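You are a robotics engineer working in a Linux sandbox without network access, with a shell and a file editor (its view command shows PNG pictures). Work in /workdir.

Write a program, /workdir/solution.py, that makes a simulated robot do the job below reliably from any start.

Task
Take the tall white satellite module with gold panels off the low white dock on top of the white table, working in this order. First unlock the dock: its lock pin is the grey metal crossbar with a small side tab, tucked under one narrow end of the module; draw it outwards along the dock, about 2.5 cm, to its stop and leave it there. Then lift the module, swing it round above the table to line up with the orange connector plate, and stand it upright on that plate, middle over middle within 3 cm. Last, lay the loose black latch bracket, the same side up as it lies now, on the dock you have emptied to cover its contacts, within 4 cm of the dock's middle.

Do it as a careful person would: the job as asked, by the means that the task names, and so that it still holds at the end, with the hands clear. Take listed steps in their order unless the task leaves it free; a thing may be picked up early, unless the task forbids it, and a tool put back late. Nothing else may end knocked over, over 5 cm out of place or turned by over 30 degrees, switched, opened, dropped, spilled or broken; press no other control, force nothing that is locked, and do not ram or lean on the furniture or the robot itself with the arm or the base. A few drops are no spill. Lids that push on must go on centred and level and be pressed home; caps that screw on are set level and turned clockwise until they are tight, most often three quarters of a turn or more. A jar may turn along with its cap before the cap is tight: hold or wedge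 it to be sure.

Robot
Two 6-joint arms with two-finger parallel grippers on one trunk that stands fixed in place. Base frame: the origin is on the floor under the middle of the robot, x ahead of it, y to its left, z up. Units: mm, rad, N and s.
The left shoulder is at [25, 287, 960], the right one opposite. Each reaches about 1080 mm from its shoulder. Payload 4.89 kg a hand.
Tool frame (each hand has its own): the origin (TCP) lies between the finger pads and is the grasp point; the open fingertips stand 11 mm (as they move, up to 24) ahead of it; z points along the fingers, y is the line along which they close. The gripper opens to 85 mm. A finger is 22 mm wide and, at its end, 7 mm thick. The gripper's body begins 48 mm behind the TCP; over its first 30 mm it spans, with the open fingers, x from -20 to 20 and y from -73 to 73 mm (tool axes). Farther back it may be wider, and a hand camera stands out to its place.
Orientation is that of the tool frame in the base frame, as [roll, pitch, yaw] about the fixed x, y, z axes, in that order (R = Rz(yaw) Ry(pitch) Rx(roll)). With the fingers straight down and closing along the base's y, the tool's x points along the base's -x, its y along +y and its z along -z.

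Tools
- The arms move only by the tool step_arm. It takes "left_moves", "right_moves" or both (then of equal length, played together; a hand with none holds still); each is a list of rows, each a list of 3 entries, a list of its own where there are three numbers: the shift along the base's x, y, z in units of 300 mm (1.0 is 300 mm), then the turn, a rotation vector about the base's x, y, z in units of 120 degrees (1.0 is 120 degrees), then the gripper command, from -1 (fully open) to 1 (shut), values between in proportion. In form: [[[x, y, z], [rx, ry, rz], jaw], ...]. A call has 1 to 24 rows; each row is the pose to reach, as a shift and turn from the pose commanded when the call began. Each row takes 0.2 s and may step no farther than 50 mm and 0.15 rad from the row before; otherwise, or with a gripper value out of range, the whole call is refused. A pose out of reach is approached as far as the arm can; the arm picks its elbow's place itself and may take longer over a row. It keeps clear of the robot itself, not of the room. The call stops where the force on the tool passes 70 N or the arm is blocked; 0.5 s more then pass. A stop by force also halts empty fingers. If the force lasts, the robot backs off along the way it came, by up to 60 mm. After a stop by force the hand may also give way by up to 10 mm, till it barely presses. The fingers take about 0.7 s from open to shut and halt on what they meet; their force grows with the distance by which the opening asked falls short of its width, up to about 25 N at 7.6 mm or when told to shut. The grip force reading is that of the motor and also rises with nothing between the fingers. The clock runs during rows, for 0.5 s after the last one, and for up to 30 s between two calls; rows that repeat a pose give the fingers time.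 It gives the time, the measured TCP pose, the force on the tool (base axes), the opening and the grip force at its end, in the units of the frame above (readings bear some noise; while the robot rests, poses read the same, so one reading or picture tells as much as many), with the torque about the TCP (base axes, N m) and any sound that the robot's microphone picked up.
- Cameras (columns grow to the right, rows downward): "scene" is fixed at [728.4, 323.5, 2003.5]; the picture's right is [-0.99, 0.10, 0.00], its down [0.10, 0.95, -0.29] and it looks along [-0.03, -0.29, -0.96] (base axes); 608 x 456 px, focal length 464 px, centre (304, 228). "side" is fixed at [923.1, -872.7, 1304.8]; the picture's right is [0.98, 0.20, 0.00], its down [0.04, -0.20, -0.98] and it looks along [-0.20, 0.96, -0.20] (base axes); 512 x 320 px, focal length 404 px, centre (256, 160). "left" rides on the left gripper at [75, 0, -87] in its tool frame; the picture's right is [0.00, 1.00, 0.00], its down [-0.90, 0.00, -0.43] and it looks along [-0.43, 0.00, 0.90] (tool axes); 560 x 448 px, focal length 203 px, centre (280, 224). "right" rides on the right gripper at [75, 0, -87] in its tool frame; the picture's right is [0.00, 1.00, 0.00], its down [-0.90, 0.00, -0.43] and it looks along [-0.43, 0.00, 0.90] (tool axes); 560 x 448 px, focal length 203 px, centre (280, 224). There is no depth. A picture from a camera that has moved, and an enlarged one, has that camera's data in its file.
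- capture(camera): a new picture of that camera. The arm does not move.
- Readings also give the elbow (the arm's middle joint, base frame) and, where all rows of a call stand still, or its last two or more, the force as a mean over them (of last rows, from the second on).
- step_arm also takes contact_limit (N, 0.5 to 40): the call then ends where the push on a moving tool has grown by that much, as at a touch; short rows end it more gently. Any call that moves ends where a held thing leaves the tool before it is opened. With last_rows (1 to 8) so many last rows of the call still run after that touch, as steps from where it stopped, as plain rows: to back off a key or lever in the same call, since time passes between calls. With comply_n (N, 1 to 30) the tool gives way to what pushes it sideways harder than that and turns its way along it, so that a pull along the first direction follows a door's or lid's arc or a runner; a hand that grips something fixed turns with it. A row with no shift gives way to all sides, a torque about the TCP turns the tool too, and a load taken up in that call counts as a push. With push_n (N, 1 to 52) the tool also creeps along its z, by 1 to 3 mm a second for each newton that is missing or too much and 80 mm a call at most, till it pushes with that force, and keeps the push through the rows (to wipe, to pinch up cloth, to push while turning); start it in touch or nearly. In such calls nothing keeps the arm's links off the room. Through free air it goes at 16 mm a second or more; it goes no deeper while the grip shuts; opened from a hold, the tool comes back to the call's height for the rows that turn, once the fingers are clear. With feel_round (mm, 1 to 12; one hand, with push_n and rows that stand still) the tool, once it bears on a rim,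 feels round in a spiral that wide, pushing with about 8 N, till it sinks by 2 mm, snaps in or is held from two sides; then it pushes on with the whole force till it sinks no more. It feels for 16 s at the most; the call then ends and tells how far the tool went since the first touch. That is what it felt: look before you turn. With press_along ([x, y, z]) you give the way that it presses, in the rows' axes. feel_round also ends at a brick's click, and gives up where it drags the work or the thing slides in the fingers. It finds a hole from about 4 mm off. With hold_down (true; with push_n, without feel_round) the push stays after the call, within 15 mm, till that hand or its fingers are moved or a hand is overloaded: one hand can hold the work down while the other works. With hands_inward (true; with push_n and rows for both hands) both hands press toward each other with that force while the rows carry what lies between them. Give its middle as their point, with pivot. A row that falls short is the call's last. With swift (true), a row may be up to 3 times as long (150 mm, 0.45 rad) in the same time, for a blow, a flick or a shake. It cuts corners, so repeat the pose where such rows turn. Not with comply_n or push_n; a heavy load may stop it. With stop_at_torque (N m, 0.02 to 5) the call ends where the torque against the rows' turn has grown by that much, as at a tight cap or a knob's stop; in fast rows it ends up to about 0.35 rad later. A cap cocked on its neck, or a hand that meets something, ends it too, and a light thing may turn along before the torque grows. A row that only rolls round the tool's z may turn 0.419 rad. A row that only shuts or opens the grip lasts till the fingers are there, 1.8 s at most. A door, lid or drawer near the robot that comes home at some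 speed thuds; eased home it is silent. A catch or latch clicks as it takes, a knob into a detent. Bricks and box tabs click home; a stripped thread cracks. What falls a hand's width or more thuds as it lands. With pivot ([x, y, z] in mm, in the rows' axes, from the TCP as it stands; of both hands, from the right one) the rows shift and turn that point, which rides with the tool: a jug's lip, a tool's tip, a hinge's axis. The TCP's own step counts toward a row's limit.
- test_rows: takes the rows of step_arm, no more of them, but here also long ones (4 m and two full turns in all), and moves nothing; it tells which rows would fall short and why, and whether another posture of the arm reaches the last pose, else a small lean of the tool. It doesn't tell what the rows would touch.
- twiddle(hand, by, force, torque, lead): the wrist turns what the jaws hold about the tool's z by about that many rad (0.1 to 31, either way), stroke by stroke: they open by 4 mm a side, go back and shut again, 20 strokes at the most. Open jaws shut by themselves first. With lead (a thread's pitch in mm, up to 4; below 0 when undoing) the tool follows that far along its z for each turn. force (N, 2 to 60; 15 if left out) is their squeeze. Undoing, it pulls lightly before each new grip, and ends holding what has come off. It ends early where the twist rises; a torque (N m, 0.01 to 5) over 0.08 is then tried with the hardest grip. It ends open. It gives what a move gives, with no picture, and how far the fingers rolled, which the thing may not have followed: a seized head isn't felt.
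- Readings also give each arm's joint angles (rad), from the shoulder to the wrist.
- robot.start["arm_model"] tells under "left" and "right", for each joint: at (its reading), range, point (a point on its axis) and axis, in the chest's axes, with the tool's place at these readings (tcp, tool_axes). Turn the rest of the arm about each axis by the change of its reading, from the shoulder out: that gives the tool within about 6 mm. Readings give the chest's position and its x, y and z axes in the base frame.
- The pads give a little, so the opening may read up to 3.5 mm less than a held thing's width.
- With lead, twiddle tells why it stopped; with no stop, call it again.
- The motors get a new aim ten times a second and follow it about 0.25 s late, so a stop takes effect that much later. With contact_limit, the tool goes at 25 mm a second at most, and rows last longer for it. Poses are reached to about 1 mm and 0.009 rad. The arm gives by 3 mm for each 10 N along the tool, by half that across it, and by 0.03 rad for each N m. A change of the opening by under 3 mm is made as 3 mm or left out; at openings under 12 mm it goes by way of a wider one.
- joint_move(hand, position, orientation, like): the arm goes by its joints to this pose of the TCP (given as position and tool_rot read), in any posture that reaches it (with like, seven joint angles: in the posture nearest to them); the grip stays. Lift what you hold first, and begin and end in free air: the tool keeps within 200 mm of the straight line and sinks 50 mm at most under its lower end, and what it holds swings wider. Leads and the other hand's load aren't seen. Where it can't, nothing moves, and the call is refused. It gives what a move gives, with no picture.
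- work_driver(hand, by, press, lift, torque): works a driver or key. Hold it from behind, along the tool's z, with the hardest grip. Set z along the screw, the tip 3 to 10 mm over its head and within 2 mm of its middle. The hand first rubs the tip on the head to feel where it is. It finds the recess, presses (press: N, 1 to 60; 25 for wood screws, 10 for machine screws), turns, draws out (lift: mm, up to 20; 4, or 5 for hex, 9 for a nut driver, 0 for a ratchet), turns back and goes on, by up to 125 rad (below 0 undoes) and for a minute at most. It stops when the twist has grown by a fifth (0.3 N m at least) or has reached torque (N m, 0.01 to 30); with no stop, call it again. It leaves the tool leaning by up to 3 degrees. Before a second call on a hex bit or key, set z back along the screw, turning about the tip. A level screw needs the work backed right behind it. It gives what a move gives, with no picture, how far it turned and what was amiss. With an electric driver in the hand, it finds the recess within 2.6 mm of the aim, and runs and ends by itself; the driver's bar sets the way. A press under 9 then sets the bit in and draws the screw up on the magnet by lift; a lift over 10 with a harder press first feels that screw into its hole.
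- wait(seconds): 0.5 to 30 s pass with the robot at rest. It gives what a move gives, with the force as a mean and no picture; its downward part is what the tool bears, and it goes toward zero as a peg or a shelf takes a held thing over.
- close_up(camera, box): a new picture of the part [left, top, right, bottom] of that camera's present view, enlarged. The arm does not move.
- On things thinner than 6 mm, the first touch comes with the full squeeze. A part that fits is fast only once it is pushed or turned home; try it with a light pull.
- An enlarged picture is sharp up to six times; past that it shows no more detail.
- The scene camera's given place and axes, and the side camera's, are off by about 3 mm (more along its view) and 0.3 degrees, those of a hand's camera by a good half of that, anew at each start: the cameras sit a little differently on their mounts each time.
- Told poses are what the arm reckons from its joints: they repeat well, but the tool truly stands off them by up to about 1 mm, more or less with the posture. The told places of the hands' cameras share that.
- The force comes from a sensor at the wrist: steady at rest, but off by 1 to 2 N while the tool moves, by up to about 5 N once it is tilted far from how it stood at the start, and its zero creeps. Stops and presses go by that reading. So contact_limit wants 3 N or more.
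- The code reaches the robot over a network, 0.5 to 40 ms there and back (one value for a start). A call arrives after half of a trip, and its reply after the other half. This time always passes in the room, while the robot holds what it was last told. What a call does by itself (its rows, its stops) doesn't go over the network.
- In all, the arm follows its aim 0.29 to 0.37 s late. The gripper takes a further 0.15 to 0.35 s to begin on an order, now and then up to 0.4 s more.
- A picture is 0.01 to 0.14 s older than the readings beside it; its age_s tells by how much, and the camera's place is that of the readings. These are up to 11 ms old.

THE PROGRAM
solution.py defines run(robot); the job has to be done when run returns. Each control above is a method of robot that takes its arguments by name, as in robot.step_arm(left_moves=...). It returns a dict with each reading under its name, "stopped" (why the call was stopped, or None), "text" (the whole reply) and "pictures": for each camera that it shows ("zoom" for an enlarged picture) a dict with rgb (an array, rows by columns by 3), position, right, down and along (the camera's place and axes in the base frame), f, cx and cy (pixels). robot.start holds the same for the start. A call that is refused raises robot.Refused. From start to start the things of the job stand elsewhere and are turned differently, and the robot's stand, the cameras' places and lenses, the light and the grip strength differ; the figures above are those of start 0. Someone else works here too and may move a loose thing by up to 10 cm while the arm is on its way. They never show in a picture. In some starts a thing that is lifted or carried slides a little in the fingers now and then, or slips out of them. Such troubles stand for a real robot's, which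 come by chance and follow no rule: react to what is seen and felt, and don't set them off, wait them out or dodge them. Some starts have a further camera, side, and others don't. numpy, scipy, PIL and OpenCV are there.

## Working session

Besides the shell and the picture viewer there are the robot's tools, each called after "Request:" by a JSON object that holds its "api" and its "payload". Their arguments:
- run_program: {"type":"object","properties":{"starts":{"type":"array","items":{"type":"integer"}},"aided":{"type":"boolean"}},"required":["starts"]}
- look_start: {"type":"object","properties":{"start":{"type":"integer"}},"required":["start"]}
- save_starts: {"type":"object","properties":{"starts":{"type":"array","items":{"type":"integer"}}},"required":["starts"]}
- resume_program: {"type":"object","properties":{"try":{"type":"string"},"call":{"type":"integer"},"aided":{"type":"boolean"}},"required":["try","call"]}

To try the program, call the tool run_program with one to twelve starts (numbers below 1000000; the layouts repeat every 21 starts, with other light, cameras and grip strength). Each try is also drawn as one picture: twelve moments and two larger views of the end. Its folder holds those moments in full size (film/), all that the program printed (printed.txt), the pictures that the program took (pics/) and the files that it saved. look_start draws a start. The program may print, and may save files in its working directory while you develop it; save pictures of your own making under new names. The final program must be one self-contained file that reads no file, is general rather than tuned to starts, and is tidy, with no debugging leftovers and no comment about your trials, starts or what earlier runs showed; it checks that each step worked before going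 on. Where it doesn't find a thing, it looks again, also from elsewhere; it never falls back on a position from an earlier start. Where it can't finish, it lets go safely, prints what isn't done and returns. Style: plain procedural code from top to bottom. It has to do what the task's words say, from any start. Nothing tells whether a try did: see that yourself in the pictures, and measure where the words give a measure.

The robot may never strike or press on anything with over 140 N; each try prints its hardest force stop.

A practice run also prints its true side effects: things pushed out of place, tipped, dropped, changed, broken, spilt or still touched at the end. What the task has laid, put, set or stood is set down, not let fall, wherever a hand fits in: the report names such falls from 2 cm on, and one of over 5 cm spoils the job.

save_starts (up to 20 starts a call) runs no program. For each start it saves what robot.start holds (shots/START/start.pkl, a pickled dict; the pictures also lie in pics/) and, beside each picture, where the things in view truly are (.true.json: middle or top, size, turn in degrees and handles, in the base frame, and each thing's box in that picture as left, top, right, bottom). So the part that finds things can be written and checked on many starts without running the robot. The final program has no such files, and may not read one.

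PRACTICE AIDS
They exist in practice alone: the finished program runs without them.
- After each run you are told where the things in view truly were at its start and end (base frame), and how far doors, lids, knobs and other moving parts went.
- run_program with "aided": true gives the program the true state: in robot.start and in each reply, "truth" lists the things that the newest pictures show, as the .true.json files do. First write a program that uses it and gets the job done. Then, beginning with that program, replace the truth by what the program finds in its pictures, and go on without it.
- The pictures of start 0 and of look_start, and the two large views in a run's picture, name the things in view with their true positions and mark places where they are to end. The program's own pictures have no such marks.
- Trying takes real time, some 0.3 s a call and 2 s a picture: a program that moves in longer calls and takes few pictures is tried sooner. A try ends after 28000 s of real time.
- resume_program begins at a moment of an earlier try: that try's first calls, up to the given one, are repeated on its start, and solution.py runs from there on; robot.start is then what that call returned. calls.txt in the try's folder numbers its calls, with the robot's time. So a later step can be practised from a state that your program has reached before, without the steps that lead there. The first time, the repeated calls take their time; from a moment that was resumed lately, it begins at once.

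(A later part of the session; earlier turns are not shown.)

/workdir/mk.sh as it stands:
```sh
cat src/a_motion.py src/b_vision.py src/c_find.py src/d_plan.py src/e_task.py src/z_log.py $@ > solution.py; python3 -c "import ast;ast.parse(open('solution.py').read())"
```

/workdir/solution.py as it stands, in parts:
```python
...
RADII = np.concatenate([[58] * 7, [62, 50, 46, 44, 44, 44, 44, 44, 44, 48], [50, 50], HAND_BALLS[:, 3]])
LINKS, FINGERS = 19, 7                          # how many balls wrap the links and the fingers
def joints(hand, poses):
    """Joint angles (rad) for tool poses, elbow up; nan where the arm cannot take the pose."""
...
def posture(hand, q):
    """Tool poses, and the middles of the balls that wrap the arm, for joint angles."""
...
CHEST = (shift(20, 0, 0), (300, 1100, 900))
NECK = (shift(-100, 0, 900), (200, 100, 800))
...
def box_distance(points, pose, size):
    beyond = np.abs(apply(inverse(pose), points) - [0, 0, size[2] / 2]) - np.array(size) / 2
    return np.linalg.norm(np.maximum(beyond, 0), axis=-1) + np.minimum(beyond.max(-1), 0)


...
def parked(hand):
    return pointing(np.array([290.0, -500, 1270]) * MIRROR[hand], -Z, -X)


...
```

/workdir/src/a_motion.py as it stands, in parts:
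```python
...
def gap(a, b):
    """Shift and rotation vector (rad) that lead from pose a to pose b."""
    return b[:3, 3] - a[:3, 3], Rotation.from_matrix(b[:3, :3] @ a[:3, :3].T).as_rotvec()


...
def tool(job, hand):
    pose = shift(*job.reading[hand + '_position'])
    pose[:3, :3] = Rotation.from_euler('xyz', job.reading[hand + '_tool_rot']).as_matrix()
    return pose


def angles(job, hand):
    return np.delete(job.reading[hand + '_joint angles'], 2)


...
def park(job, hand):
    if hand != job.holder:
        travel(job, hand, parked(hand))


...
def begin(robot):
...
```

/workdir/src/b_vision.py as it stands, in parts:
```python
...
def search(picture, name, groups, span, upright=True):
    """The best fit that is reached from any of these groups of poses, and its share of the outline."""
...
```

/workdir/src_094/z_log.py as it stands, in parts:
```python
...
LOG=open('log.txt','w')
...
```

```bash
cd /workdir; cat src/d_plan.py src/z_log.py src/x_res.py src/x_right.py
```

```text
# ---------------------------------------------------------------- planning a transfer

BAR = np.array([0, -45.5, 240.0])       # the middle of the module's top hinge bar
EDGE = np.array([0, 54, 0])             # the edge of its foot that is farthest from under the bar
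BAR_WIDTH, WAIST_WIDTH, BARREL_LENGTH = 19.0, 68.5, 21.3
STAND_OFF = 65.0
FOOTPRINT = {'module': (-145, 145, -95, 80), 'bracket': (-95, 95, -75, 75)}     # as carried, with a margin
BERTH = {'module': (-116, 116, -85, 72), 'bracket': (-88, 88, -70, 70)}         # as set down and lifted
FEET = {'module': [(66, -70), (90, 60)], 'bracket': [(74, -55), (74, 55)]}
LOWEST_WAY = {'module': TABLE + 45, 'bracket': TABLE}
HOVER = 38.0                            # how high over its place the module's carry begins and ends
TABLE_TOP = np.array([[-650, 360], [-320, 100]])    # the part near the robot, in the frame of the dock fixed on it
STOP_COST, MAKESHIFT_COST = 25.0, 170.0
FALL_COST = {'module': 0.12, 'bracket': 0.02}   # for each millimetre of the way and unit of hazard

# Places as (pose, cost). The module's seats on the plate: in the first, the hinge barrels of the two
# mesh. In the others, half a turn round, the module stands on the plate's round barrels. Its foot is just too
# narrow to span their crests, so it is set a little askew, with a corner over each.
SEATS = [(shift(1.0, 11.0, 27), 0), (level(0, 0, 44.5, 175), 40), (level(0, 0, 44.5, 185), 40)]

# The bracket's beds on the dock. Lying along the dock it covers the contacts and is borne by them and
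# by the dock's barrels. The beds off the middle are for an arm that cannot reach farther.
BEDS = [(level(0, y, 73, half_turn + twist), 2 * abs(y) + (180 - half_turn) / 30 + twist ** 2 / 20)
        for y in (0, -15) for half_turn in (0, 180) for twist in range(-30, 31, 10)]


def leaning(point, swing, nod=0.0):
    return about(point, Y, nod) @ about(point, X, -swing)


def camera_sides(lean):
    """A leaning hand must have its camera on top."""
    return (1, -1) if abs(lean) <= 20 else (np.sign(lean),)


def bar_grip(slant, lean, side, tilt, slide):
    """A way to take the bar: slanted, so that the outer finger hooks under it, and leaning along it.
    The bar lies off the module's middle, so the hand first tips the module about its far edge, till the
    weight no longer twists it in the fingers. Short of reach, the foot slides meanwhile."""
    a, b = np.radians([slant, lean])
    inward = Y * np.sin(a) - Z * np.cos(a)
    z = inward * np.cos(b) + X * np.sin(b)
    tip = BAR + inward * (18 - 0.35 * abs(slant - 31) - 11 * abs(np.sin(b))) + X * lean ** 3 / 30000
    pose = pointing(tip - 24 * z, z, side * X)
    back, carried, lift = pose @ shift(0, 0, -STAND_OFF), leaning(EDGE, tilt) @ pose, shift(0, -slide, HOVER)
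    tipping = [shift(0, -slide * k, 2 * k) @ leaning(EDGE, tilt * k) @ pose for k in (0.5, 1)]
    shallow = max(slant - 30, 0) * max(abs(lean) - 30, 0)       # such a finger is stopped short by the hinge
    cost = (slant - 27) ** 4 / 600 + lean ** 2 / 100 + shallow * tilt / 8 + slide / 2
    return SimpleNamespace(
        pose=pose, carried=carried, lift=lift, cost=cost, inward=inward, width=BAR_WIDTH * (np.cos(a) + np.sin(a)),
        label=(slant, lean, int(slide), int(tilt)),
        hover=HOVER, headroom=20,
        take=[back, pose, *tipping, lift @ carried], put=[back, pose, carried, shift(0, 0, HOVER) @ carried])


def module_grips(squeeze):
    """The ways to take the module. The weaker the hand's squeeze, the more it has to be tipped."""
    grips = []
    # For an arm that is short of reach: how far the foot slides, and how much of the tilt is left out.
    shortcuts = [(0, 0), (20, 0), (40, 0), (60, 0), (0, 3), (45, 3), (60, 3), (45, 5), (60, 5)]
    for slant, lean, (slide, less) in product(range(20, 41, 5), range(-60, 61, 10), shortcuts):
        tilt = np.clip(12 - 0.6 * (squeeze - 21), 2, 12) + 0.3 * max(slant - 30, 0) - less
        for side in camera_sides(lean) * bool(tilt >= 2):
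            grips.append(bar_grip(slant, lean, side, tilt, slide))
            grips[-1].cost += 5 * less ** 2
    return grips


def bracket_grips():
    """Ways to take the bracket: across its waist, leaning along its length, or else by the ends of one
    of its barrels, from which it sags."""
    waist = [(np.eye(4), WAIST_WIDTH, 17, lean, 0) for lean in np.arange(-55, 56, 2.5)]
    barrels = [(level(x, y, 0, 90), BARREL_LENGTH, 23.5, lean, 22)
               for x, y in mirrored([(55, 49), (36, -49)]) for lean in range(-30, 31, 10)]
    grips = []
    for frame, width, ahead, lean, sag in waist + barrels:
        b = np.radians(lean)
        z = X * np.sin(b) - Z * np.cos(b)
        tip = np.array([0.2 * lean, 0, 2 + 11 * abs(np.sin(b))])
        for side in camera_sides(lean):
            pose = frame @ pointing(tip - ahead * z, z, side * X)
            grips.append(SimpleNamespace(
                pose=pose, carried=pose, lift=shift(0, 0, 30), cost=1.4 * sag + lean ** 2 / 80,
                width=width, hover=14 + sag, headroom=10 + sag,
                label=(float(lean), int(frame[0, 3])),
                take=[shift(0, 0, 85) @ pose, shift(0, 0, 40) @ pose, pose], put=[shift(0, 0, 45) @ pose, pose]))
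    return grips


def arm_room(job, hand, poses, touching, skip=()):
    """The working arm's clearance at these tool poses, with the other arm parked."""
    return room(job, hand, joints(hand, poses), touching, skip, [joints(OTHER[hand], parked(OTHER[hand]))])


def touched(job, name, stand):
    """What the fingers come near when they take or put the thing there."""
    on_dock = box_distance(stand[None, :3, 3], job.things['dock'], SIZE['dock'])[0] < 15
    return [name, 'dock'] if on_dock else [name]


def tightness(job, name, hand, grips, stand, stage):
    """For each grip, a cost for how tight it is to take or put the thing there; inf if the arm cannot."""
    scene = SimpleNamespace(things=dict(job.things, **{name: stand}))
    poses = stand @ np.array([getattr(grip, stage) for grip in grips])
    clear = np.full(len(grips), -1.0)
    within = reaches(hand, poses).all(1)
    clear[within] = arm_room(scene, hand, poses[within], touched(job, name, stand), ['bracket']).min(1)
    return np.where(clear > 0, 3 * np.maximum(10 - clear, 0), np.inf)


def lifted(grip, stand):
    """Where a thing is taken when it is lifted from its stand, even if it lay askew."""
    return level(*stand[:3, 3] + 2.5 * tilt_of(stand) * Z, yaw_of(stand)) @ grip.lift


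def patch(x0, x1, y0, y1):
    return slab(product(np.linspace(x0, x1, 13), np.linspace(y0, y1, 11)), 0)


def on_table(job, points):
    points = apply(inverse(job.things['dock']), points)[..., :2]
    return np.all((points > TABLE_TOP[:, 0]) & (points < TABLE_TOP[:, 1]), -1)


def relief(job, name):
    """The heights of what lies on the table, apart from the named thing, on the grid."""
    heights = TABLE + 45.0 * job.clutter
    for other, pose in job.things.items():
        if other != name:
            cells = np.round((corners(pose, SIZE[other])[:, :2] - GRID_POINTS[0, 0]) / GRID)
            ring = cv2.convexHull(cells.astype(np.int32))
            heights = np.maximum(heights, cv2.fillConvexPoly(np.zeros_like(heights), ring, pose[2, 3] + SIZE[other][2]))
    return heights


def courses(hand, start, end):
    """Ways over the table from one pose to another, as level poses at no height: straight or bent,
    turning either way round, on the way or on the spot at both ends."""
    part = np.linspace(0, 1, 49)
    trip, spin = gap(start, end)[0], wrap(yaw_of(end) - yaw_of(start))
    homeward = unit((ARM_BASE * MIRROR[hand] - start[:3, 3] - trip / 2) * [1, 1, 0])
    heading = np.degrees(np.arctan2(trip[1], trip[0])) - yaw_of(start)
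    for swing in (spin, spin - 360 * np.sign(spin)):
        lengthwise = swing / 2 + wrap(2 * heading - swing) / 2
        styles = [(part, np.interp(part, turning, (0, swing)))
                  for turning in ((0, 1), (0, 0.5), (0.25, 0.75), (0.5, 1))]
        styles += [(np.clip(2 * part - 0.5, 0, 1), np.interp(part, (0, 0.25, 0.75, 1), (0, midway, midway, swing)))
                   for midway in (0, lengthwise, swing)]
        for (progress, turned), bend in product(styles, (0, 40, 80, 140, 200, -40, -80, -140)):
            places = start[:3, 3] + np.outer(progress, trip) + np.outer(bend * np.sin(np.pi * progress), homeward)
            strides = np.linalg.norm(np.diff(places, axis=0), axis=1)
            steps = np.maximum(strides, 320 * np.radians(np.abs(np.diff(turned))))
            poses = np.tile(np.eye(4), (len(part), 1, 1))
            poses[:, :3, :3] = Rotation.from_rotvec(np.outer(np.radians(yaw_of(start) + turned), Z)).as_matrix()
            poses[:, :2, 3] = places[:, :2]
            yield poses, steps


def hazard(job, heights, poses):
    """How bad a fall would be at each of these places. Worst is beside the table, or with one long side
    over something high, for then the thing would topple."""
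    ground = look_up(heights, apply(poses, patch(-85, 85, -55, 55))).reshape(-1, 13, 11).max(1)
    lopsided = np.abs(ground[:, :5].max(1) - ground[:, 6:].max(1)) > 25
    beside = ~on_table(job, apply(poses, patch(-45, 45, -35, 35))).all(1)
    return 0.3 + 0.3 * (ground.max(1) > TABLE) + 3 * lopsided + 3 * beside


def carry_way(job, name, hand, grip, start, end):
    """Tool poses that take the lifted thing from above start to above end, low but over all that is in
    the way, and where a fall would do the least harm; before them, that way's cost (inf if there is none)."""
    start, end = lifted(grip, start), end @ shift(0, 0, grip.hover)
    heights, footprint, ways = relief(job, name), patch(*FOOTPRINT[name]), []
    for poses, steps in courses(hand, start, end):
        under = np.maximum(look_up(heights, apply(poses[1:-1], footprint)).max(1), LOWEST_WAY[name])
        needs = np.concatenate([[start[2, 3]], under + grip.headroom, [end[2, 3]]])
        along = np.concatenate([[0], np.cumsum(steps)])
        poses[:, 2, 3] = (needs - 0.4 * np.abs(along - along[:, None])).max(1)
        poses[[0, -1]] = start, end
        way = poses @ grip.carried
        if under.max() < TABLE + 100 and np.abs(np.diff(joints(hand, way), axis=0)).max() < 0.5:
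            ways.append((FALL_COST[name] * steps @ hazard(job, heights, poses[1:]), way))
    for cost, way in cheapest(ways):
        if arm_room(job, hand, way, [name, 'dock'], [name]).min() > 0:
            return cost, way
    return np.inf, None


def way_cost(job, name, legs):
    """The cost of the ways of these carries, each given as (hand, grip, start, end); inf if one cannot be done."""
    for hand, grip, start, end in legs:
        for stand, stage in ((start, 'take'), (end, 'put')):
            if np.isinf(tightness(job, name, hand, [grip], stand, stage)[0]):
                return np.inf
    return sum(carry_way(job, name, *leg)[0] for leg in legs)


def resting_places(job, name):
    """Bare spots on the table top, near the thing, at which it could be set down and taken up again."""
    places = job.things['dock'] @ [shift(x, y) for x, y in product(*(range(*span, 10) for span in TABLE_TOP))]
    near = np.linalg.norm(spot(places) - job.things[name][:3, 3], axis=1) < 450
    stands = (places[near, None] @ np.array(twisted(np.eye(4), range(0, 360, 10)))).reshape(-1, 4, 4)
    stands = stands[on_table(job, apply(stands, slab(mirrored(FEET[name]), 0))).all(1)]
    for other, pose in job.things.items():
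        margin = 30 if other == 'dock' else 3
        if other != name:
            stands = stands[box_distance(stands[:, :3, 3], pose, SIZE[other]) > 70]
            stands = stands[box_distance(apply(stands, patch(*BERTH[name])), pose, SIZE[other]).min(1) > margin]
    stands = stands[~look_up(job.clutter, apply(stands, patch(-85, 85, -60, 60))).any(1)]
    return np.random.default_rng(0).permutation(stands)[:1200]


def best_grips(grips, costs, hand, stands, stage):
    """For each stand, the cheapest of the grips that is within reach there, and its cost."""
    best, price = np.zeros(len(stands), int), np.full(len(stands), np.inf)
    for k in np.argsort(costs)[:np.isfinite(costs).sum()]:
        wanting = np.flatnonzero(np.isinf(price))
        served = wanting[reaches(hand, stands[wanting, None] @ np.array(getattr(grips[k], stage))).all(1)]
        best[served], price[served] = k, costs[k]
    return best, price


def cheapest(options):
    return sorted((option for option in options if np.isfinite(option[0])), key=lambda option: option[0])


def plan(job, name, goals, held=None):
    """The hand, the grip, the way and the stand for the next carry: to one of the goals (pose, cost) or to
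    a stop on the table, from which another grip reaches one. The last value is the goal's number, or None.
    If all that is too awkward, it goes to a stop at which it is easier to take.
    A thing that is held already, by (hand, grip), keeps that grip."""
    start, grips = job.things[name], job.grips[name]
    own = np.array([grip.cost for grip in grips])
    takes, puts, options, makeshifts = {}, {}, [], []
    for hand in HANDS:
        allowed = [held is None or hand == held[0] and grip is held[1] for grip in grips]
        takes[hand] = np.where(allowed, own + tightness(job, name, hand, grips, start, 'take'), np.inf)
        puts[hand] = np.array([own + cost + tightness(job, name, hand, grips, end, 'put') for end, cost in goals])
        direct = takes[hand] + puts[hand] - own
        for goal, k in np.argwhere(np.isfinite(direct)):
            options.append((direct[goal, k], goal, [(hand, grips[k], start, goals[goal][0])]))
    stops = resting_places(job, name)
    away = np.linalg.norm(stops[:, :3, 3] - start[:3, 3], axis=1)
    onward = {hand: best_grips(grips, puts[hand].min(0), hand, stops, 'take') for hand in HANDS}
    again = np.min([best_grips(grips, own, hand, stops, 'take')[1] for hand in HANDS], 0)
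    for hand in HANDS:
        first, there = best_grips(grips, takes[hand], hand, stops, 'put')
        for k in np.flatnonzero(np.isfinite(there)):
            leg = (hand, grips[first[k]], start, stops[k])
            if held or again[k] < takes[hand].min() - 10:
                makeshifts.append((MAKESHIFT_COST + there[k] + min(again[k], 500) + away[k] / 20, None, [leg]))
            for second, (later, on) in onward.items():
                end = goals[puts[second][:, later[k]].argmin()][0]
                detour = away[k] + np.linalg.norm(stops[k, :3, 3] - end[:3, 3])
                legs = [leg, (second, grips[later[k]], stops[k], end)]
                options.append((STOP_COST + there[k] + on[k] + detour / 25, None, legs))
    plans = []
    for offers, enough in ((cheapest(options)[:400], 30), (cheapest(makeshifts)[:100], 8)):
        count = len(plans)
        for cost, goal, legs in offers:
            if len(plans) < count + enough and all(cost < total for total, *_ in plans):
                plans = cheapest([*plans, (cost + way_cost(job, name, legs), goal, legs)])
    if not plans:
        raise Trouble(f'no arm can move the {name} where it has to go')
    cost, goal, legs = plans[0]
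    job.note = (cost, [(leg[0][0], leg[1].label) for leg in legs])
    hand, grip, _, end = legs[0]
    return hand, grip, carry_way(job, name, *legs[0])[1], end, goal


def rolling(start, drag):
    """The fallen module's poses as it is rolled upright on the table, its foot being dragged at first."""
    foot = np.vstack([slab(mirrored([(78, 55), (78, -55)]), 0), slab(mirrored([(103, 50), (103, -50)]), 22),
                      slab(mirrored([(125, 55), (125, -55)]), 47)])
    axis, step, poses = unit(np.cross(start[:3, 2], Z)), tilt_of(start) / 12, [start]
    for k in range(12):
        points = apply(poses[-1], foot)
        pivot = points[apply(turn(axis, step / 2), points)[:, 2].argmin()]
        move = np.cross(Z, axis) * drag / 6 * (k < 6) + Z * (TABLE - pivot[2]) / 3
        poses.append(shift(*move) @ about(pivot, axis, step) @ poses[-1])
    return np.array(poses)


def plan_roll(job):
    """How to roll the fallen module upright: the hand, its grip, the frame in which that is a grip on the top's bar,
    and the module's poses. The grip may be on any hinge of the top, or on the bar that is uppermost now."""
    start, options = job.things['module'], []
    hinges = [np.eye(4), level(66, 0, 0, 180), level(-66, 0, 0, 180)]
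    hinges += [face @ inverse(MIDDLE) for face in FACES if tilt_of(start @ face) < 30]
    grips = [bar_grip(slant, lean, side, 0, 0)
             for slant, lean in product(range(20, 41, 5), range(-60, 61, 10)) for side in camera_sides(lean)]
    carrying = job.grips['module']
    for drag in range(0, 241, 20):
        poses = rolling(start, drag)
        if not on_table(job, apply(poses[-1], patch(-60, 60, -50, 50))).all():
            continue
        ground = apply(poses[-1], patch(-110, 110, -60, 60))
        crowded = sum(np.mean(box_distance(ground, pose, SIZE[name]) < 5) * SIZE[name][2]
                      for name, pose in job.things.items() if name != 'module')
        onward = min(best_grips(carrying, np.array([grip.cost for grip in carrying]), hand, poses[-1:], 'take')[1][0]
                     for hand in HANDS)
        for hand, hinge, grip in product(HANDS, hinges, grips):
            way = np.array([start @ hinge @ grip.take[0], *poses @ hinge @ grip.pose, poses[-1] @ hinge @ grip.take[0]])
            if way[1, 2, 3] > TABLE + 60 and np.abs(np.diff(joints(hand, way), axis=0)).max() < 0.6:
                cost = grip.cost + abs(hinge[0, 3]) / 5 + drag / 5 + 50 * crowded + min(onward, 300)
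                options.append((cost, way, hand, grip, hinge, poses))
    for cost, way, hand, *rest in cheapest(options):
        if arm_room(job, hand, way, ['module'], ['module']).min() > 0:
            job.note = (cost, hand, rest[0].label, rest[1][:3, 3].round())
            return hand, *rest
    raise Trouble('no arm can roll the fallen module upright')


NAMES={'module':'satellite module','dock':'corner dock','plate':'spare connector plate','bracket':'small latch bracket'}
def truths(o):
    T={t['name']:t for t in o.get('truth',[])}
    return {k:(T[n]['centre'],T[n]['yaw'],T[n]['tilt'],T[n]['foot_top_z'][0]) for k,n in NAMES.items() if n in T}
LOG=open('log.txt','w')
def fmt(a):
    if isinstance(a,np.ndarray) and a.shape==(4,4):
        return f"[{a[0,3]:.1f} {a[1,3]:.1f} {a[2,3]:.1f} yaw {yaw_of(a):.1f} sw {lean_of(a)[0]:.1f} nod {lean_of(a)[1]:.1f}]"
    if isinstance(a,float): return f'{a:.2f}'
    return str(a)
def log(job,*a):
    o=job.reading; s=f"{o['clock']:.0f}s "+' '.join(map(fmt,a))
    if len(a)>1 and isinstance(a[1],str) and a[1] in HANDS:
        h=a[1]; s+=f" | F{np.round(force(job,h)).astype(int).tolist()} op {opening(job,h)} N {o[h+'_finger_force']} {str(o.get('stopped') or '')[:40]}"
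    LOG.write(s+'\n'); LOG.flush()
_send=send
def send(job,hand,poses,**o):
    ok=_send(job,hand,poses,**o)
    odd=[l for l in job.reading['text'].split('\n') if not l.startswith(('clock','left','right','chest'))]
    e=np.linalg.norm(gap(tool(job,hand),poses[-1])[0])
    if (odd and not o.get('contact_limit')) or (ok and e>6): log(job,'   !!',hand,round(e,1),' '.join(odd)[:200],angles(job,hand).round(2))
    if ok and e>6:
        mv,sp=gap(tool(job,hand),poses[-1])
        try: log(job,'   why',job.robot.test_rows(**{hand+'_moves':[[(mv/300).tolist(),(sp/np.radians(120)).tolist(),0]]})['text'][:300].replace('\n',' '))
        except Exception as x: log(job,'   why',x)
    if not ok and o.get('contact_limit',0)>=30: log(job,'   !!',hand,' '.join(odd)[:60])
    return ok


def resumed(robot):
    start = dict(robot.wait(seconds=0.5), pictures={})
    for c in ('scene', *HANDS):
        r = robot.capture(camera=c); start['pictures'][c] = r['pictures'][c]
    job = begin(SimpleNamespace(start=start))
    job.robot = robot
    T = {t['name']: t for t in robot.capture(camera='scene')['truth']}
    job.things = {k: level(*T[n]['centre'][:2], T[n]['foot_top_z'][0], T[n]['yaw']) for k, n in NAMES.items() if n in T}
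    job.clutter = np.zeros(GRID_POINTS.shape[:2], bool)
    return job


def true_offset(robot):
    T = {t['name']: t for t in robot.capture(camera='scene')['truth']}
    m, p = T['satellite module'], T['spare connector plate']
    return np.round(turn(Z, m['yaw'])[:3, :3].T @ (np.array(m['centre']) - p['centre']), 1), m['tilt'], wrap(m['yaw'] - p['yaw'] + 180), p['centre']




def run(robot):
    job = resumed(robot)
    job.things['module'] = level(2500, 0, TABLE, 0)
    job.things.setdefault('bracket', level(2500, 500, TABLE, 0))
    job.grips = {'module': module_grips(25), 'bracket': bracket_grips()}
    first = SimpleNamespace(robot=SimpleNamespace(capture=lambda camera: dict(pictures=dict(scene=robot.capture(camera='scene')['pictures']['scene']))), lenses=job.lenses)
    try:
        locate(job, 'module')
        move_module(job)
    except Trouble as e:
        log(job, 'STOPPED', e)
    for hand in HANDS: park(job, hand)
```

```bash
cd /workdir; ls runs | tail -12; cat lg.sh; for d in $(ls -d runs/09[5-9]* runs/10*); do echo "== $d"; cut -c1-220 $d/log.txt | head -40; done
```

```text
094_start524
094_start525
094_start526
094_start527
094_start528
095_start527
096_start527
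097_start477
098_start500
099_start502
100_start493
101_start508
# usage: lg.sh run start [from] [to]
grep -v -e 'tab ' -e pull1 -e pull2 -e 'on plate' runs/$1_start$2/log.txt | sed 's/stopped in row \([0-9]*\) ([a-z]* hand): the/r\1/; s/np.float64(\([0-9]*\)[.0-9]*)/\1/; s/ sw -\?0.0 nod -\?0.0//; s/module/M/; s/bracket/B/; s/ right / R /; s/ left / L /' | cut -c1-165 | sed -n "${3:-1},${4:-200}p"
== runs/095_start527
== runs/096_start527
87s sighting module scene [765.0 -112.2 976.8 yaw -105.0 sw -89.7 nod 0.1] 1.00
123s inspect module right [766.7 -113.3 974.8 yaw -104.8 sw -90.2 nod 0.1] 1.00
123s roll plan (np.float64(41.25333333333333), 'right', (25, 40, 0, 0), array([66.,  0.,  0.])) [762.2 -112.1 920.0 yaw -104.9 sw -0.0 nod 0.0]
139s narrow right | F[0, 3, 0] op 28.1 N 0.1 
142s deep right 3.30 | F[0, 3, 2] op 28.4 N 0.9 stopped in row 15 (right hand): the forc
144s bar shut right -0.40 | F[-1, 2, 8] op 24.8 N 33.6 
163s righted right | F[-3, -1, 14] op 23.8 N 33.5 
167s    !! right 8.20  [-0.17  0.86  0.24  0.73  0.84  1.68] | F[-1, 1, 0] op 47.2 N 0.0 
167s    why every row is in reach
172s sighting module scene [744.7 -113.1 920.0 yaw -100.6 sw -0.0 nod -0.0] 0.85
178s inspect module right [747.5 -112.9 918.4 yaw -100.4 sw 0.3 nod -0.1] 0.98
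178s plan (np.float64(35.319944629608024), [('l', (30, 20, 0, 9))]) 0 [788.1 367.3 947.0 yaw -50.0 sw -0.0 nod -0.0]
== runs/097_start477
95s sighting module scene [996.6 163.4 920.0 yaw 85.8 sw -0.0 nod -0.0] 0.82
103s inspect module left [991.7 160.8 927.1 yaw 88.5 sw 2.3 nod 2.4] 0.56
103s inspect module left [991.7 160.8 927.1 yaw 88.5 sw 2.3 nod 2.4] 0.56
103s inspect askew module left [949.2 160.7 916.0 yaw 85.3 sw -10.9 nod 4.6] 0.52
103s inspect turned module left [988.5 51.3 1048.4 yaw 103.2 sw -170.0 nod -88.4] 0.48
109s sighting module scene [996.6 163.3 920.0 yaw 85.9 sw -0.0 nod -0.0] 0.82
116s inspect module left [1002.8 173.0 922.3 yaw 90.9 sw 3.8 nod 1.3] 0.44
116s inspect module left [1002.7 167.8 901.8 yaw 85.6 sw -0.0 nod -4.9] 0.38
116s inspect askew module left [954.8 159.8 916.6 yaw 85.4 sw -9.3 nod 4.8] 0.54
116s inspect turned module left [983.1 40.4 1041.3 yaw -104.7 sw -10.2 nod -88.3] 0.48
116s sighting module scene [980.5 162.9 975.0 yaw 85.7 sw -0.0 nod -0.0] 0.41
123s sighting module right [486.7 -62.2 975.0 yaw -135.1 sw -0.0 nod -0.0] 0.41
123s sighting module right [484.9 -60.3 964.0 yaw -135.0 sw -0.0 nod -0.0] 0.41
162s sighting module left [995.8 168.3 920.0 yaw -94.5 sw -0.0 nod -0.0] 0.62
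198s inspect module left [996.9 168.9 922.0 yaw -94.8 sw -2.2 nod 0.1] 0.71
198s inspect turned module left [983.3 43.4 1046.7 yaw -163.3 sw -69.2 nod -89.7] 1.00
198s module on plate [-128.6 -298.9 126.7 yaw 164.7 sw -69.2 nod -89.7]
203s sighting plate scene [936.5 360.4 920.0 yaw 31.5 sw -0.0 nod -0.0] 0.90
203s roll plan (np.float64(125.15333333333334), 'left', (35, -20, 0, 0), array([0., 0., 0.])) [989.2 125.7 920.0 yaw -94.4 sw 0.0 nod 0.0]
221s narrow left | F[-2, -1, -2] op 29.1 N 0.0 
225s deep left 6.10 | F[-3, 2, -1] op 30.0 N 2.2 
226s bar shut left -1.00 | F[-5, -2, -1] op 25.5 N 34.2 
244s    !! left 7.70  [0.3  0.95 0.37 1.88 2.04 1.78] | F[-1, -1, -3] op 26.0 N 35.5 
244s    why every row is in reach
244s righted left | F[-1, -1, -3] op 26.0 N 35.5 
254s sighting module scene [997.3 140.7 920.0 yaw -85.5 sw -0.0 nod -0.0] 0.95
265s inspect module left [993.7 143.2 921.7 yaw -85.5 sw 0.1 nod 0.2] 1.00
265s module on plate [-64.8 -215.1 0.0 yaw -117.0 sw -0.0 nod -0.0]
271s sighting plate scene [936.5 360.2 920.0 yaw 31.5 sw -0.0 nod -0.0] 0.90
271s plan (np.float64(347.63953795712155), [('l', (30, 30, 60, 9))]) None [907.1 79.9 920.0 yaw -57.0 sw -0.0 nod -0.0]
311s narrow left | F[-2, -1, -2] op 28.8 N 0.1 
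314s deep left 1.50 | F[-2, -1, -1] op 28.8 N 1.5 stopped in row 15 (left hand): the force
316s bar shut left -0.50 | F[-2, 0, 2] op 25.5 N 36.7 
333s watch module left [913.8 87.1 966.3 yaw -56.7 sw 8.4 nod -0.3] 1.00 slid [-3.3  3.5 -0.3] -1.30
333s miss left [  2.7  -9.  -24. ] -0.30 | F[-1, -1, -16] op 25.2 N 36.2 
335s watch module left [907.7 78.6 941.6 yaw -57.1 sw 8.3 nod -0.4] 1.00 slid [-2.8  2.2 -0.7] -1.40
335s miss left [-1.6  0.7  0.8] 0.10 | F[-2, -1, -16] op 25.2 N 36.7 
340s touch left -0.10 | F[-1, -2, -14] op 25.2 N 37.0 stopped in row 13 (left hand): the force
340s watch module left [907.5 78.9 928.3 yaw -57.2 sw 8.6 nod -0.5] 1.00 slid [-2.9  3.6 -0.4] -0.80
343s rolled left | F[0, -1, -12] op 25.2 N 36.8 
== runs/098_start500
91s sighting module scene [889.9 -18.6 920.0 yaw 102.1 sw -0.0 nod -0.0] 0.80
98s inspect module right [896.4 -23.9 915.6 yaw 101.6 sw -0.6 nod 3.5] 0.48
98s inspect module right [896.4 -23.9 915.6 yaw 101.6 sw -0.6 nod 3.5] 0.48
98s inspect askew module right [867.6 -15.0 921.2 yaw -67.5 sw 3.9 nod 0.9] 0.46
98s inspect turned module right [918.1 -139.1 1046.3 yaw 103.5 sw -178.7 nod -89.8] 1.00
98s module on plate [369.1 -147.7 126.3 yaw 149.5 sw -178.7 nod -89.8]
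104s sighting plate scene [767.8 229.3 920.0 yaw -46.6 sw -0.0 nod -0.0] 0.84
104s roll plan (np.float64(107.62833333333333), 'right', (40, -20, 0, 0), array([0., 0., 0.])) [896.5 -39.3 920.0 yaw -77.8 sw -0.0 nod 0.0]
120s    !! right 213.70  [ 0.59  0.81  0.66  1.78  2.66 -1.86] | F[1, -2, 0] op 49.3 N 0.1 
120s    why right hand would fall short: row 1 (row 1: the arm would meet the robot's body; short by 214.0 mm and 0.227 rad; no clear posture reaches the last pose from here; it does with the tool turned by [0.07, -0.052
121s    !! right 116.20  [ 0.7   0.88  0.65  1.84  2.66 -1.91] | F[0, -1, 0] op 49.3 N 0.1 
121s    why right hand would fall short: row 1 (row 1: the arm would meet the robot's body; short by 116.0 mm and 0.122 rad; no clear posture reaches the last pose from here; it does with the tool turned by [0.07, -0.052
122s    !! right 116.40  [ 0.7   0.88  0.65  1.84  2.66 -1.91] | F[0, -1, 0] op 49.3 N 0.0 
122s    why right hand would fall short: row 1 (row 1: the arm would meet the robot's body; short by 116.0 mm and 0.122 rad; no clear posture reaches the last pose from here; it does with the tool turned by [0.07, -0.052
122s STOPPED the right arm found no free way
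== runs/099_start502
96s sighting module scene [811.1 455.5 987.6 yaw -139.0 sw 79.9 nod -7.7] 0.93
105s inspect module left [814.4 456.0 984.1 yaw -139.3 sw 79.6 nod -7.3] 0.95
105s module on plate [-12.7 111.9 64.1 yaw 14.7 sw 79.6 nod -7.3]
110s sighting plate scene [752.8 552.5 920.0 yaw -153.6 sw -0.0 nod -0.0] 0.88
110s roll plan (np.float64(56.16166666666666), 'left', (30, -60, 0, 0), array([0., 0., 0.])) [845.9 421.1 920.0 yaw -145.3 sw -0.0 nod -0.0]
128s narrow left | F[-1, 3, 2] op 28.5 N 0.1 
132s deep left 5.60 | F[2, 2, 5] op 28.9 N 0.9 
134s bar shut left 0.90 | F[2, 1, 6] op 26.9 N 33.4 
138s bar shut left 0.10 | F[0, 3, 5] op 26.1 N 34.4 
153s righted left | F[3, 1, 6] op 25.7 N 34.8 
162s sighting module scene [850.5 415.9 920.0 yaw -145.1 sw -0.0 nod -0.0] 0.93
168s inspect module left [850.2 416.5 919.6 yaw -145.1 sw 0.3 nod 0.0] 1.00
168s module on plate [-26.6 165.2 0.0 yaw 8.4 sw -0.0 nod -0.0]
172s sighting plate scene [752.8 552.4 920.0 yaw -153.5 sw -0.0 nod -0.0] 0.79
172s plan (np.float64(36.31077414176874), [('l', (25, -10, 0, 9))]) 0 [756.8 542.1 947.0 yaw -153.5 sw -0.0 nod -0.0]
195s narrow left | F[0, 0, 0] op 28.1 N 0.0 
199s deep left 0.90 | F[-1, 1, 0] op 28.1 N 0.5 stopped in row 14 (left hand): the force
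200s bar shut left -0.60 | F[2, 0, 2] op 24.6 N 34.8 
217s watch module left [762.1 539.1 988.7 yaw -153.6 sw 9.3 nod 0.7] 1.00 slid [-0.7  3.4 -5.6] -0.10
217s watch plate left [754.1 548.6 918.8 yaw -153.6 sw 0.0 nod -0.1] 0.99
217s miss left [ 4.1 -0.6 -8.2] -0.10 | F[-1, 0, -14] op 24.6 N 34.8 
218s watch module left [758.2 538.0 980.8 yaw -153.8 sw 9.6 nod 0.5] 0.67 slid [-1.1  4.  -4.6] 0.10
218s watch plate left [753.7 548.2 919.6 yaw -153.5 sw 0.0 nod -0.1] 1.00
218s miss left [0.3 0.5 0.4] 0.30 | F[0, 1, -14] op 24.6 N 34.6 
226s touch left -1.30 | F[0, 1, -11] op 24.6 N 35.0 stopped in row 13 (left hand): the force
226s watch module left [757.8 536.5 952.8 yaw -153.5 sw 9.1 nod 0.4] 0.93 slid [-0.9  3.6 -4.8] -0.20
229s rolled left | F[0, 0, -10] op 24.6 N 35.0 
231s watch module left [757.2 537.4 945.6 yaw -153.2 sw -0.1 nod 0.1] 1.00 slid [-0.5  3.  -5.7] -0.40
231s stood left [0.7 0.2 -1.0 yaw 0.3 sw -0.1 nod 0.1] | F[1, 0, -11] op 24.6 N 34.6 stopped in row 5 (left hand): the force 
231s release left [753.9 540.4 941.9 yaw -153.3 sw -9.3 nod -0.1] | F[1, 0, -11] op 24.6 N 34.6 stopped in row 5 (left hand): the force 
247s inspect module left [754.6 539.8 948.1 yaw -153.1 sw 0.3 nod -0.0] 1.00
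247s module on plate [2.9 8.0 27.0 yaw 0.4 sw -0.0 nod -0.0]
== runs/100_start493
97s sighting module scene [740.2 -60.2 999.8 yaw -130.3 sw -100.8 nod 4.7] 0.87
109s inspect module right [747.7 -55.9 996.5 yaw -130.3 sw -100.8 nod 5.1] 0.98
109s module on plate [415.8 107.8 76.5 yaw -11.3 sw -100.8 nod 5.1]
115s sighting plate scene [846.7 355.2 920.0 yaw -119.0 sw -0.0 nod -0.0] 0.85
115s roll plan (np.float64(398.8092191142191), 'right', (30, 30, 0, 0), array([-66.,   0.,   0.])) [714.1 -26.4 920.0 yaw -136.5 sw 0.0 nod 0.0]
131s narrow right | F[4, 0, 3] op 28.4 N 0.0 
133s deep right -1.40 | F[4, 0, 3] op 28.4 N 0.4 stopped in row 9 (right hand): the force
135s bar shut right -0.40 | F[5, 2, 7] op 25.6 N 34.6 
149s    !! right 12.30  [0.39 0.43 1.11 2.05 1.31 2.85] | F[4, 3, 18] op 26.5 N 34.5 
149s    why every row is in reach
152s    !! right stopped in row 9 (right hand): the force on the tool changed | F[2, -2, -2] op 26.0 N 35.0 stopped in row 9 (right hand): the force
152s righted right | F[2, -2, -2] op 26.0 N 35.0 stopped in row 9 (right hand): the force
161s sighting module scene [757.4 -29.3 920.0 yaw -128.1 sw -0.0 nod -0.0] 0.87
171s inspect module right [768.0 -10.7 926.6 yaw -128.7 sw 1.6 nod 3.5] 0.85
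171s module on plate [358.2 108.5 6.6 yaw -9.8 sw 1.6 nod 3.5]
178s sighting plate scene [846.7 355.3 920.0 yaw -119.0 sw -0.0 nod -0.0] 0.85
178s plan (np.float64(26.72159310788076), [('l', (30, 0, 0, 9))]) 0 [855.8 349.1 947.0 yaw -119.0 sw -0.0 nod -0.0]
204s narrow left | F[-1, -1, 0] op 28.4 N 0.0 
207s deep left 0.50 | F[-1, 0, 0] op 28.4 N 0.0 stopped in row 11 (left hand): the force
208s bar shut left 0.50 | F[-2, 2, 1] op 26.5 N 34.9 
212s bar shut left -0.80 | F[-1, 0, 1] op 25.2 N 34.5 
229s watch module left [865.2 344.1 993.1 yaw -118.8 sw 8.0 nod -0.1] 0.98 slid [-0.2  3.3 -1. ] -1.40
229s watch plate left [857.5 360.0 919.1 yaw -119.1 sw 0.1 nod 0.1] 0.95
229s miss left [ -8.9  -3.  -14. ] -0.40 | F[0, 0, -14] op 24.8 N 35.0 
231s watch module left [866.6 354.0 979.2 yaw -118.8 sw 8.0 nod 0.0] 0.98 slid [-0.4  3.1 -0.8] -1.60
231s watch plate left [857.5 359.9 919.4 yaw -119.2 sw 0.0 nod 0.0] 0.93
231s miss left [0.6 0.6 0.1] -0.40 | F[0, 0, -13] op 24.8 N 34.8 
237s touch left 0.10 | F[0, -1, -11] op 24.8 N 34.8 stopped in row 12 (left hand): the force
237s watch module left [868.2 354.1 952.5 yaw -119.0 sw 7.7 nod 0.1] 0.98 slid [-0.2  2.9 -0.7] -1.60
240s rolled left | F[0, -1, -10] op 24.8 N 34.8 
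242s watch module left [867.6 354.7 947.1 yaw -119.2 sw 0.2 nod 0.2] 0.99 slid [-0.   2.9 -0.9] -1.50
242s stood left [-1.4 0.3 0.7 yaw -0.0 sw 0.2 nod 0.2] | F[0, -1, -10] op 24.8 N 35.1 stopped in row 6 (left hand): the force 
242s release left [859.1 357.8 937.9 yaw -119.5 sw -7.9 nod -0.1] | F[0, -1, -10] op 24.8 N 35.1 stopped in row 6 (left hand): the force 
256s inspect module left [866.8 352.7 946.4 yaw -119.0 sw -0.2 nod -0.1] 1.00
256s module on plate [1.7 11.6 27.0 yaw 0.2 sw -0.0 nod -0.0]
== runs/101_start508
88s sighting module scene [717.0 10.1 920.0 yaw 136.5 sw -0.0 nod -0.0] 0.86
100s inspect module left [730.6 -1.1 925.3 yaw 140.7 sw 0.1 nod 2.1] 0.49
100s inspect module left [734.5 3.5 922.6 yaw 145.9 sw -0.0 nod -0.7] 0.48
100s inspect askew module left [698.8 -27.9 919.3 yaw 145.4 sw -10.8 nod 4.6] 0.58
100s inspect turned module left [729.4 -9.1 1177.4 yaw 149.0 sw 179.7 nod -2.0] 0.35
112s sighting module scene [717.0 10.1 920.0 yaw 136.6 sw -0.0 nod -0.0] 0.86
123s inspect module left [730.8 -0.4 925.1 yaw 141.3 sw 0.1 nod 2.0] 0.49
123s inspect module left [735.0 -1.0 924.9 yaw 146.2 sw 0.3 nod 0.1] 0.43
123s inspect askew module left [693.4 -19.4 918.1 yaw -37.7 sw 10.1 nod -0.5] 0.60
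123s inspect turned module left [721.1 9.3 1174.2 yaw 140.6 sw 179.7 nod 1.9] 0.52
123s module on plate [100.7 -242.1 254.2 yaw 172.6 sw 179.7 nod 1.9]
134s sighting plate scene [763.4 271.3 920.0 yaw -32.4 sw -0.0 nod -0.0] 0.96
134s STOPPED no arm can roll the fallen module upright
```

```bash
cd /workdir; sh mk.sh; cp solution.py /tmp/sol_log.py; cp final_094.py solution.py; cat > /tmp/q.py <<'E'
import sys; sys.path.insert(0,'/tmp')
import os; os.chdir('/tmp')
from sol_log import *
np.set_printoptions(precision=1,suppress=True,linewidth=200)
for q in ([0.59,0.81,0.66,1.78,2.66,-1.86],[0.7,0.88,0.65,1.84,2.66,-1.91]):
    p,b=posture('right',np.array(q))
    d=cdist(b,b)-RADII[:,None]-RADII[None]
    print(p[:3,3]); print('chest',(box_distance(b,*CHEST)-RADII).min(),'neck',(box_distance(b,*NECK)-RADII).min())
    print(d[LINKS:,10:LINKS])
    o=posture('left',joints('left',parked('left')))[1]
    print('other',(cdist(b,o)-RADII[:,None]-RADII[None]).min())
E
python3 /tmp/q.py; grep -h "why" runs/*/log.txt | cut -c1-140 | sed 's/^[0-9]*s *//; s/[0-9.]* mm.*//' | sort | uniq -c | sort -rn | head; grep -h -B1 "robot's body" runs/*/log.txt | grep '!!' | cut -c1-100 | head -40
```

```text
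[ 792.2  -26.6 1216.2]
chest 60.60736680089849 neck 145.20515984975316
[[281.7 238.9 196.3 154.  112.3  71.6  28.9  27.2 -24. ]
 [285.5 242.2 199.  155.9 113.1  70.6  24.9  67.6  33. ]
 [310.6 267.4 224.4 181.4 138.8  96.6  51.3 129.6  92.2]
 [311.5 269.6 228.1 187.2 147.5 109.6  70.9  99.4  78.3]
 [268.  225.5 183.3 141.6 100.8  61.8  22.4 107.2 100. ]
 [341.7 298.8 256.1 213.6 171.4 129.9  85.4 142.1 100. ]
 [280.5 239.2 198.7 159.3 121.7  87.4  54.9 151.6 150.7]
 [374.8 332.5 290.5 248.9 207.9 167.8 125.3 191.  150.7]
 [305.2 265.  225.8 188.  152.5 120.6  90.5 189.  185.9]
 [386.  344.4 303.3 262.9 223.4 185.3 145.3 220.3 185.9]
 [346.2 305.4 265.3 226.1 188.5 153.2 117.4 205.1 186. ]]
other 243.44541806224692
[ 760.9   65.2 1170.5]
chest 56.157847256879336 neck 125.68972998301012
[[282.  239.2 196.6 154.3 112.6  71.8  28.9  27.2 -24. ]
 [286.9 243.5 200.2 157.  113.9  71.1  24.9  67.6  33. ]
 [313.4 270.2 227.2 184.3 141.8  99.7  54.5 131.3  92.2]
 [312.5 270.3 228.6 187.4 147.1 108.5  68.7  97.8  78.3]
 [270.5 227.8 185.4 143.5 102.3  62.6  21.9 107.5 100. ]
 [343.9 300.8 257.9 215.2 172.8 130.8  85.7 141.9 100. ]
 [283.8 242.3 201.5 161.7 123.5  88.3  54.4 152.  150.7]
 [377.5 335.  292.8 250.9 209.5 168.9 125.6 190.7 150.7]
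 [308.9 268.4 228.8 190.6 154.5 121.6  90.1 189.3 185.9]
 [389.1 347.3 305.9 265.1 225.2 186.4 145.5 220.  185.9]
 [349.6 308.6 268.1 228.6 190.4 154.3 117.4 205.1 186. ]]
other 214.00127411252652
     27 why every row is in reach
      7 why right hand would fall short: row 1 (row 1: joint 3 at its end (1 is at the shoulder); short by 
      4 why right hand would fall short: row 1 (row 1: the arm would meet the robot's body; short by 
      4 why left hand would fall short: row 1 (row 1: the arm would meet the robot's body; short by 
      4 why left hand would fall short: row 1 (row 1: joint 3 at its end (1 is at the shoulder); short by 
      1 why left hand would fall short: row 1 (row 1: the arm would meet the other arm; short by 
167s    !! left 17.80  [-0.76 -0.87  1.9   1.84  1.47 -0.1 ] | F[-5, -2, 4] op 85.1 N 0.0 
168s    !! left 16.00  [-0.78 -0.88  1.9   1.83  1.47 -0.11] | F[-5, -2, 3] op 85.1 N 0.1 
169s    !! left 15.90  [-0.79 -0.88  1.9   1.83  1.46 -0.11] | F[-4, -2, 3] op 85.1 N 0.0 
248s    !! right 14.00  [0.83 0.39 1.38 2.57 2.56 0.68] | F[-2, 0, 1] op 85.2 N 0.0 
106s    !! left 9.50  [ 0.97 -0.17  1.94  2.57  2.56  0.65] | F[1, 0, 0] op 85.1 N 0.0 
120s    !! right 213.70  [ 0.59  0.81  0.66  1.78  2.66 -1.86] | F[1, -2, 0] op 49.3 N 0.1 
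121s    !! right 116.20  [ 0.7   0.88  0.65  1.84  2.66 -1.91] | F[0, -1, 0] op 49.3 N 0.1 
122s    !! right 116.40  [ 0.7   0.88  0.65  1.84  2.66 -1.91] | F[0, -1, 0] op 49.3 N 0.0 
```

```bash
cd /workdir; head -c 600 runs/094_start527/calls.txt; ls runs/094_start527; cat > /tmp/q.py <<'E'
import sys; sys.path.insert(0,'/tmp')
import os; os.chdir('/tmp')
from sol_log import *
np.set_printoptions(precision=1,suppress=True,linewidth=200)
for q in ([0.83,0.39,1.38,2.57,2.56,0.68],[ 0.97,-0.17,1.94,2.57,2.56,0.65]):
    p,b=posture('right',np.array(q))
    d=cdist(b,b)-RADII[:,None]-RADII[None]
    print(d[LINKS:,10:LINKS])
E
python3 /tmp/q.py; cat t21.py | head -40
```

```text
1 3.3 s step_arm
2 5.8 s step_arm
3 5.8 s capture
4 6.4 s close_up
5 6.4 s close_up
6 6.4 s close_up
7 7.1 s capture
8 7.6 s close_up
9 7.9 s capture
10 8.4 s close_up
11 8.4 s close_up
12 8.5 s close_up
13 9.1 s capture
14 13.7 s step_arm
15 13.7 s close_up
16 16.0 s step_arm
17 17.5 s step_arm
18 19.6 s step_arm
19 21.0 s step_arm
20 22.9 s step_arm
21 25.5 s step_arm
22 26.8 s step_arm
23 29.1 s step_arm
24 30.3 s step_arm
25 32.0 s step_arm
26 34.8 s step_arm
27 34.8 s close_up
28 39.2 s step_arm
29 39.2 s capture
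30 39.8 s close_up
31 60.8 s step_arm
32 62.3 s step_arm
33 63.9 s step_arm
calls.txt
film
film.png
pics
printed.txt
solution.py
[[270.5 228.6 187.2 146.5 107.1  69.8  32.6  27.2 -24. ]
 [289.5 246.4 203.5 160.7 118.3  76.4  31.7  67.6  33. ]
 [316.7 273.4 230.2 187.  144.1 101.5  55.4  87.3  92.2]
 [323.4 281.2 239.5 198.4 158.2 119.4  79.4 130.3  78.3]
 [356.  312.6 269.3 226.  182.9 139.9  93.1 136.5 100. ]
 [289.8 246.7 203.6 160.8 118.2  76.2  31.4 113.6 100. ]
 [396.1 352.7 309.4 266.2 223.1 180.1 133.4 184.7 150.7]
 [313.1 270.6 228.3 186.5 145.4 105.6  64.  158.9 150.7]
 [413.8 370.7 327.7 284.8 242.1 199.7 153.7 215.1 185.9]
 [343.7 301.6 259.9 218.8 178.6 139.7  99.3 194.6 185.9]
 [380.  337.3 294.9 252.7 211.  170.  126.1 205.1 186. ]]
[[270.5 228.6 187.2 146.5 107.1  69.8  32.6  27.2 -24. ]
 [289.5 246.4 203.5 160.7 118.3  76.4  31.7  67.6  33. ]
 [314.7 271.4 228.1 185.  142.1  99.5  53.4  86.5  92.2]
 [324.8 282.7 241.  199.8 159.6 120.8  80.6 130.8  78.3]
 [355.9 312.5 269.2 225.9 182.7 139.7  92.9 136.1 100. ]
 [289.9 246.8 203.8 160.9 118.4  76.5  31.8 114.1 100. ]
 [396.  352.6 309.3 266.1 222.9 179.9 133.1 184.2 150.7]
 [313.3 270.8 228.5 186.7 145.7 105.9  64.4 159.4 150.7]
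 [413.7 370.6 327.6 284.7 241.9 199.5 153.5 214.8 185.9]
 [343.8 301.7 260.1 219.  178.8 140.   99.6 195.  185.9]
 [380.  337.3 294.9 252.7 211.  170.  126.1 205.1 186. ]]
from t3 import *
def prof(job,name,way,grip):
    poses=way@inverse(grip.carried)
    steps=np.maximum(np.linalg.norm(np.diff(poses[:,:3,3],axis=0),axis=1),[320*np.linalg.norm(gap(a,b)[1]) for a,b in zip(poses,poses[1:])])
    
    ground = look_up(relief(job, name), apply(poses[1:], patch(-85, 85, -55, 55))).reshape(-1, 13, 11).max(1)
    lop=np.abs(ground[:, :5].max(1) - ground[:, 6:].max(1)) > 25
    off=~on_table(job, apply(poses[1:], patch(-45, 45, -35, 35))).all(1)
    return steps.sum(),steps@lop,steps@off,poses
def one3(i):
    job=mkjob(i,float(sys.argv[1])); out=[]; W=[]
    for leg in range(3):
        start=job.things['module']
        hand,grip,way,end,goal=plan(job,'module',[(job.things['plate']@p,c) for p,c in SEATS])
        way=carry_way(job,'module',hand,grip,start,end)[1]
        L,lop,off,poses=prof(job,'module',way,grip); W.append(poses)
        out.append(f"{hand[0]}{grip.label} c{job.note[0]:.0f} n{len(job.note[1])} g{goal} L{L:.0f} lop{lop:.0f} off{off:.0f}")
        job.things['module']=end
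        if goal is not None: break
    im=np.full((400,400,3),255,np.uint8); D=inverse(job.things['dock'])
    def px(p): q=apply(D,p); return np.round(np.c_[250+q[:,0]*0.3,150-q[:,1]*0.3]).astype(np.int32)
    g=GRID_POINTS[job.clutter]; 
    for p in px(np.c_[g,0*g[:,0]]):
        if 0<=p[0]<400 and 0<=p[1]<400: im[p[1],p[0]]=(210,210,210)
    cv2.polylines(im,[px(apply(job.things['dock'],[[-650,-320,0],[360,-320,0],[360,100,0],[-650,100,0]]))],True,(0,0,0))
    for n in ('dock','plate','bracket'): cv2.polylines(im,[cv2.convexHull(px(corners(job.things[n],SIZE[n])))],True,(255,100,0),2)
    for k,poses in enumerate(W):
        for p in poses[::4]: cv2.polylines(im,[px(apply(p,[[-85,-55,0],[85,-55,0],[85,55,0],[-85,55,0]]))],True,[(0,0,255),(0,150,0),(200,0,200)][k])
    cv2.putText(im,str(i),(5,20),0,0.6,(0,0,0))
    return f"{i} "+' | '.join(out),im[60:320]
if __name__=='__main__':
    from multiprocessing import Pool
    R=Pool().map(one3,range(21))
    for l,_ in R: print(l)
    ims=[im for _,im in R]+[R[0][1]*0]*3
    for k in range(len(ims)): cv2.putText(ims[k],str(k),(5,20),0,0.6,(0,0,0))
    Image.fromarray(np.vstack([np.hstack(ims[k:k+4]) for k in range(0,24,4)])).save('v/ways.png')
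```

```bash
cd /workdir; cat > src/x_probe.py <<'E'


def run(robot):
    import re
    job = begin(robot)
    hand = 'right'
    park(job, 'left')
    for q4 in (0.6, 1.8, 3.0):
        for q6 in np.arange(-2.75, 2.8, 0.5):
            base = np.array([0.0, 0.2, 0.9, q4, 1.57, q6])
            here = tool(job, hand)
            q0 = angles(job, hand)
            qs = list(np.linspace(q0, base, 7)[1:])
            q5s = np.concatenate([[2.0, 2.3], np.arange(2.4, 2.9, 0.033)])
            for v in q5s:
                q = base.copy(); q[4] = v; qs.append(q)
            poses = posture(hand, np.array(qs))[0]
            rows = [[(m / 300).tolist(), (s / np.radians(120)).tolist(), -1] for m, s in (gap(here, p) for p in poses)]
            try:
                t = robot.test_rows(right_moves=rows)['text']
            except Exception as e:
                t = str(e)
            m = re.search(r'fall short: rows? (\d+)', t)
            if m:
                k = int(m.group(1)) - 1
                b = posture(hand, qs[k])[1]
                d = (cdist(b, b) - RADII[:, None] - RADII[None])[LINKS + 1:, 0:LINKS - 2:2]
                LOG.write(f'{q4} {q6:.2f} row {k} q5 {qs[k][4]:.2f} own {d.min():.0f} ball {np.unravel_index(d.argmin(), d.shape)[0]} {t[t.find("(row"):][:60]}\n')
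            else:
                LOG.write(f'{q4} {q6:.2f} {t[:80]}\n')
            LOG.flush()
E
sh mk.sh src/x_probe.py
```

```text
(no output)
```

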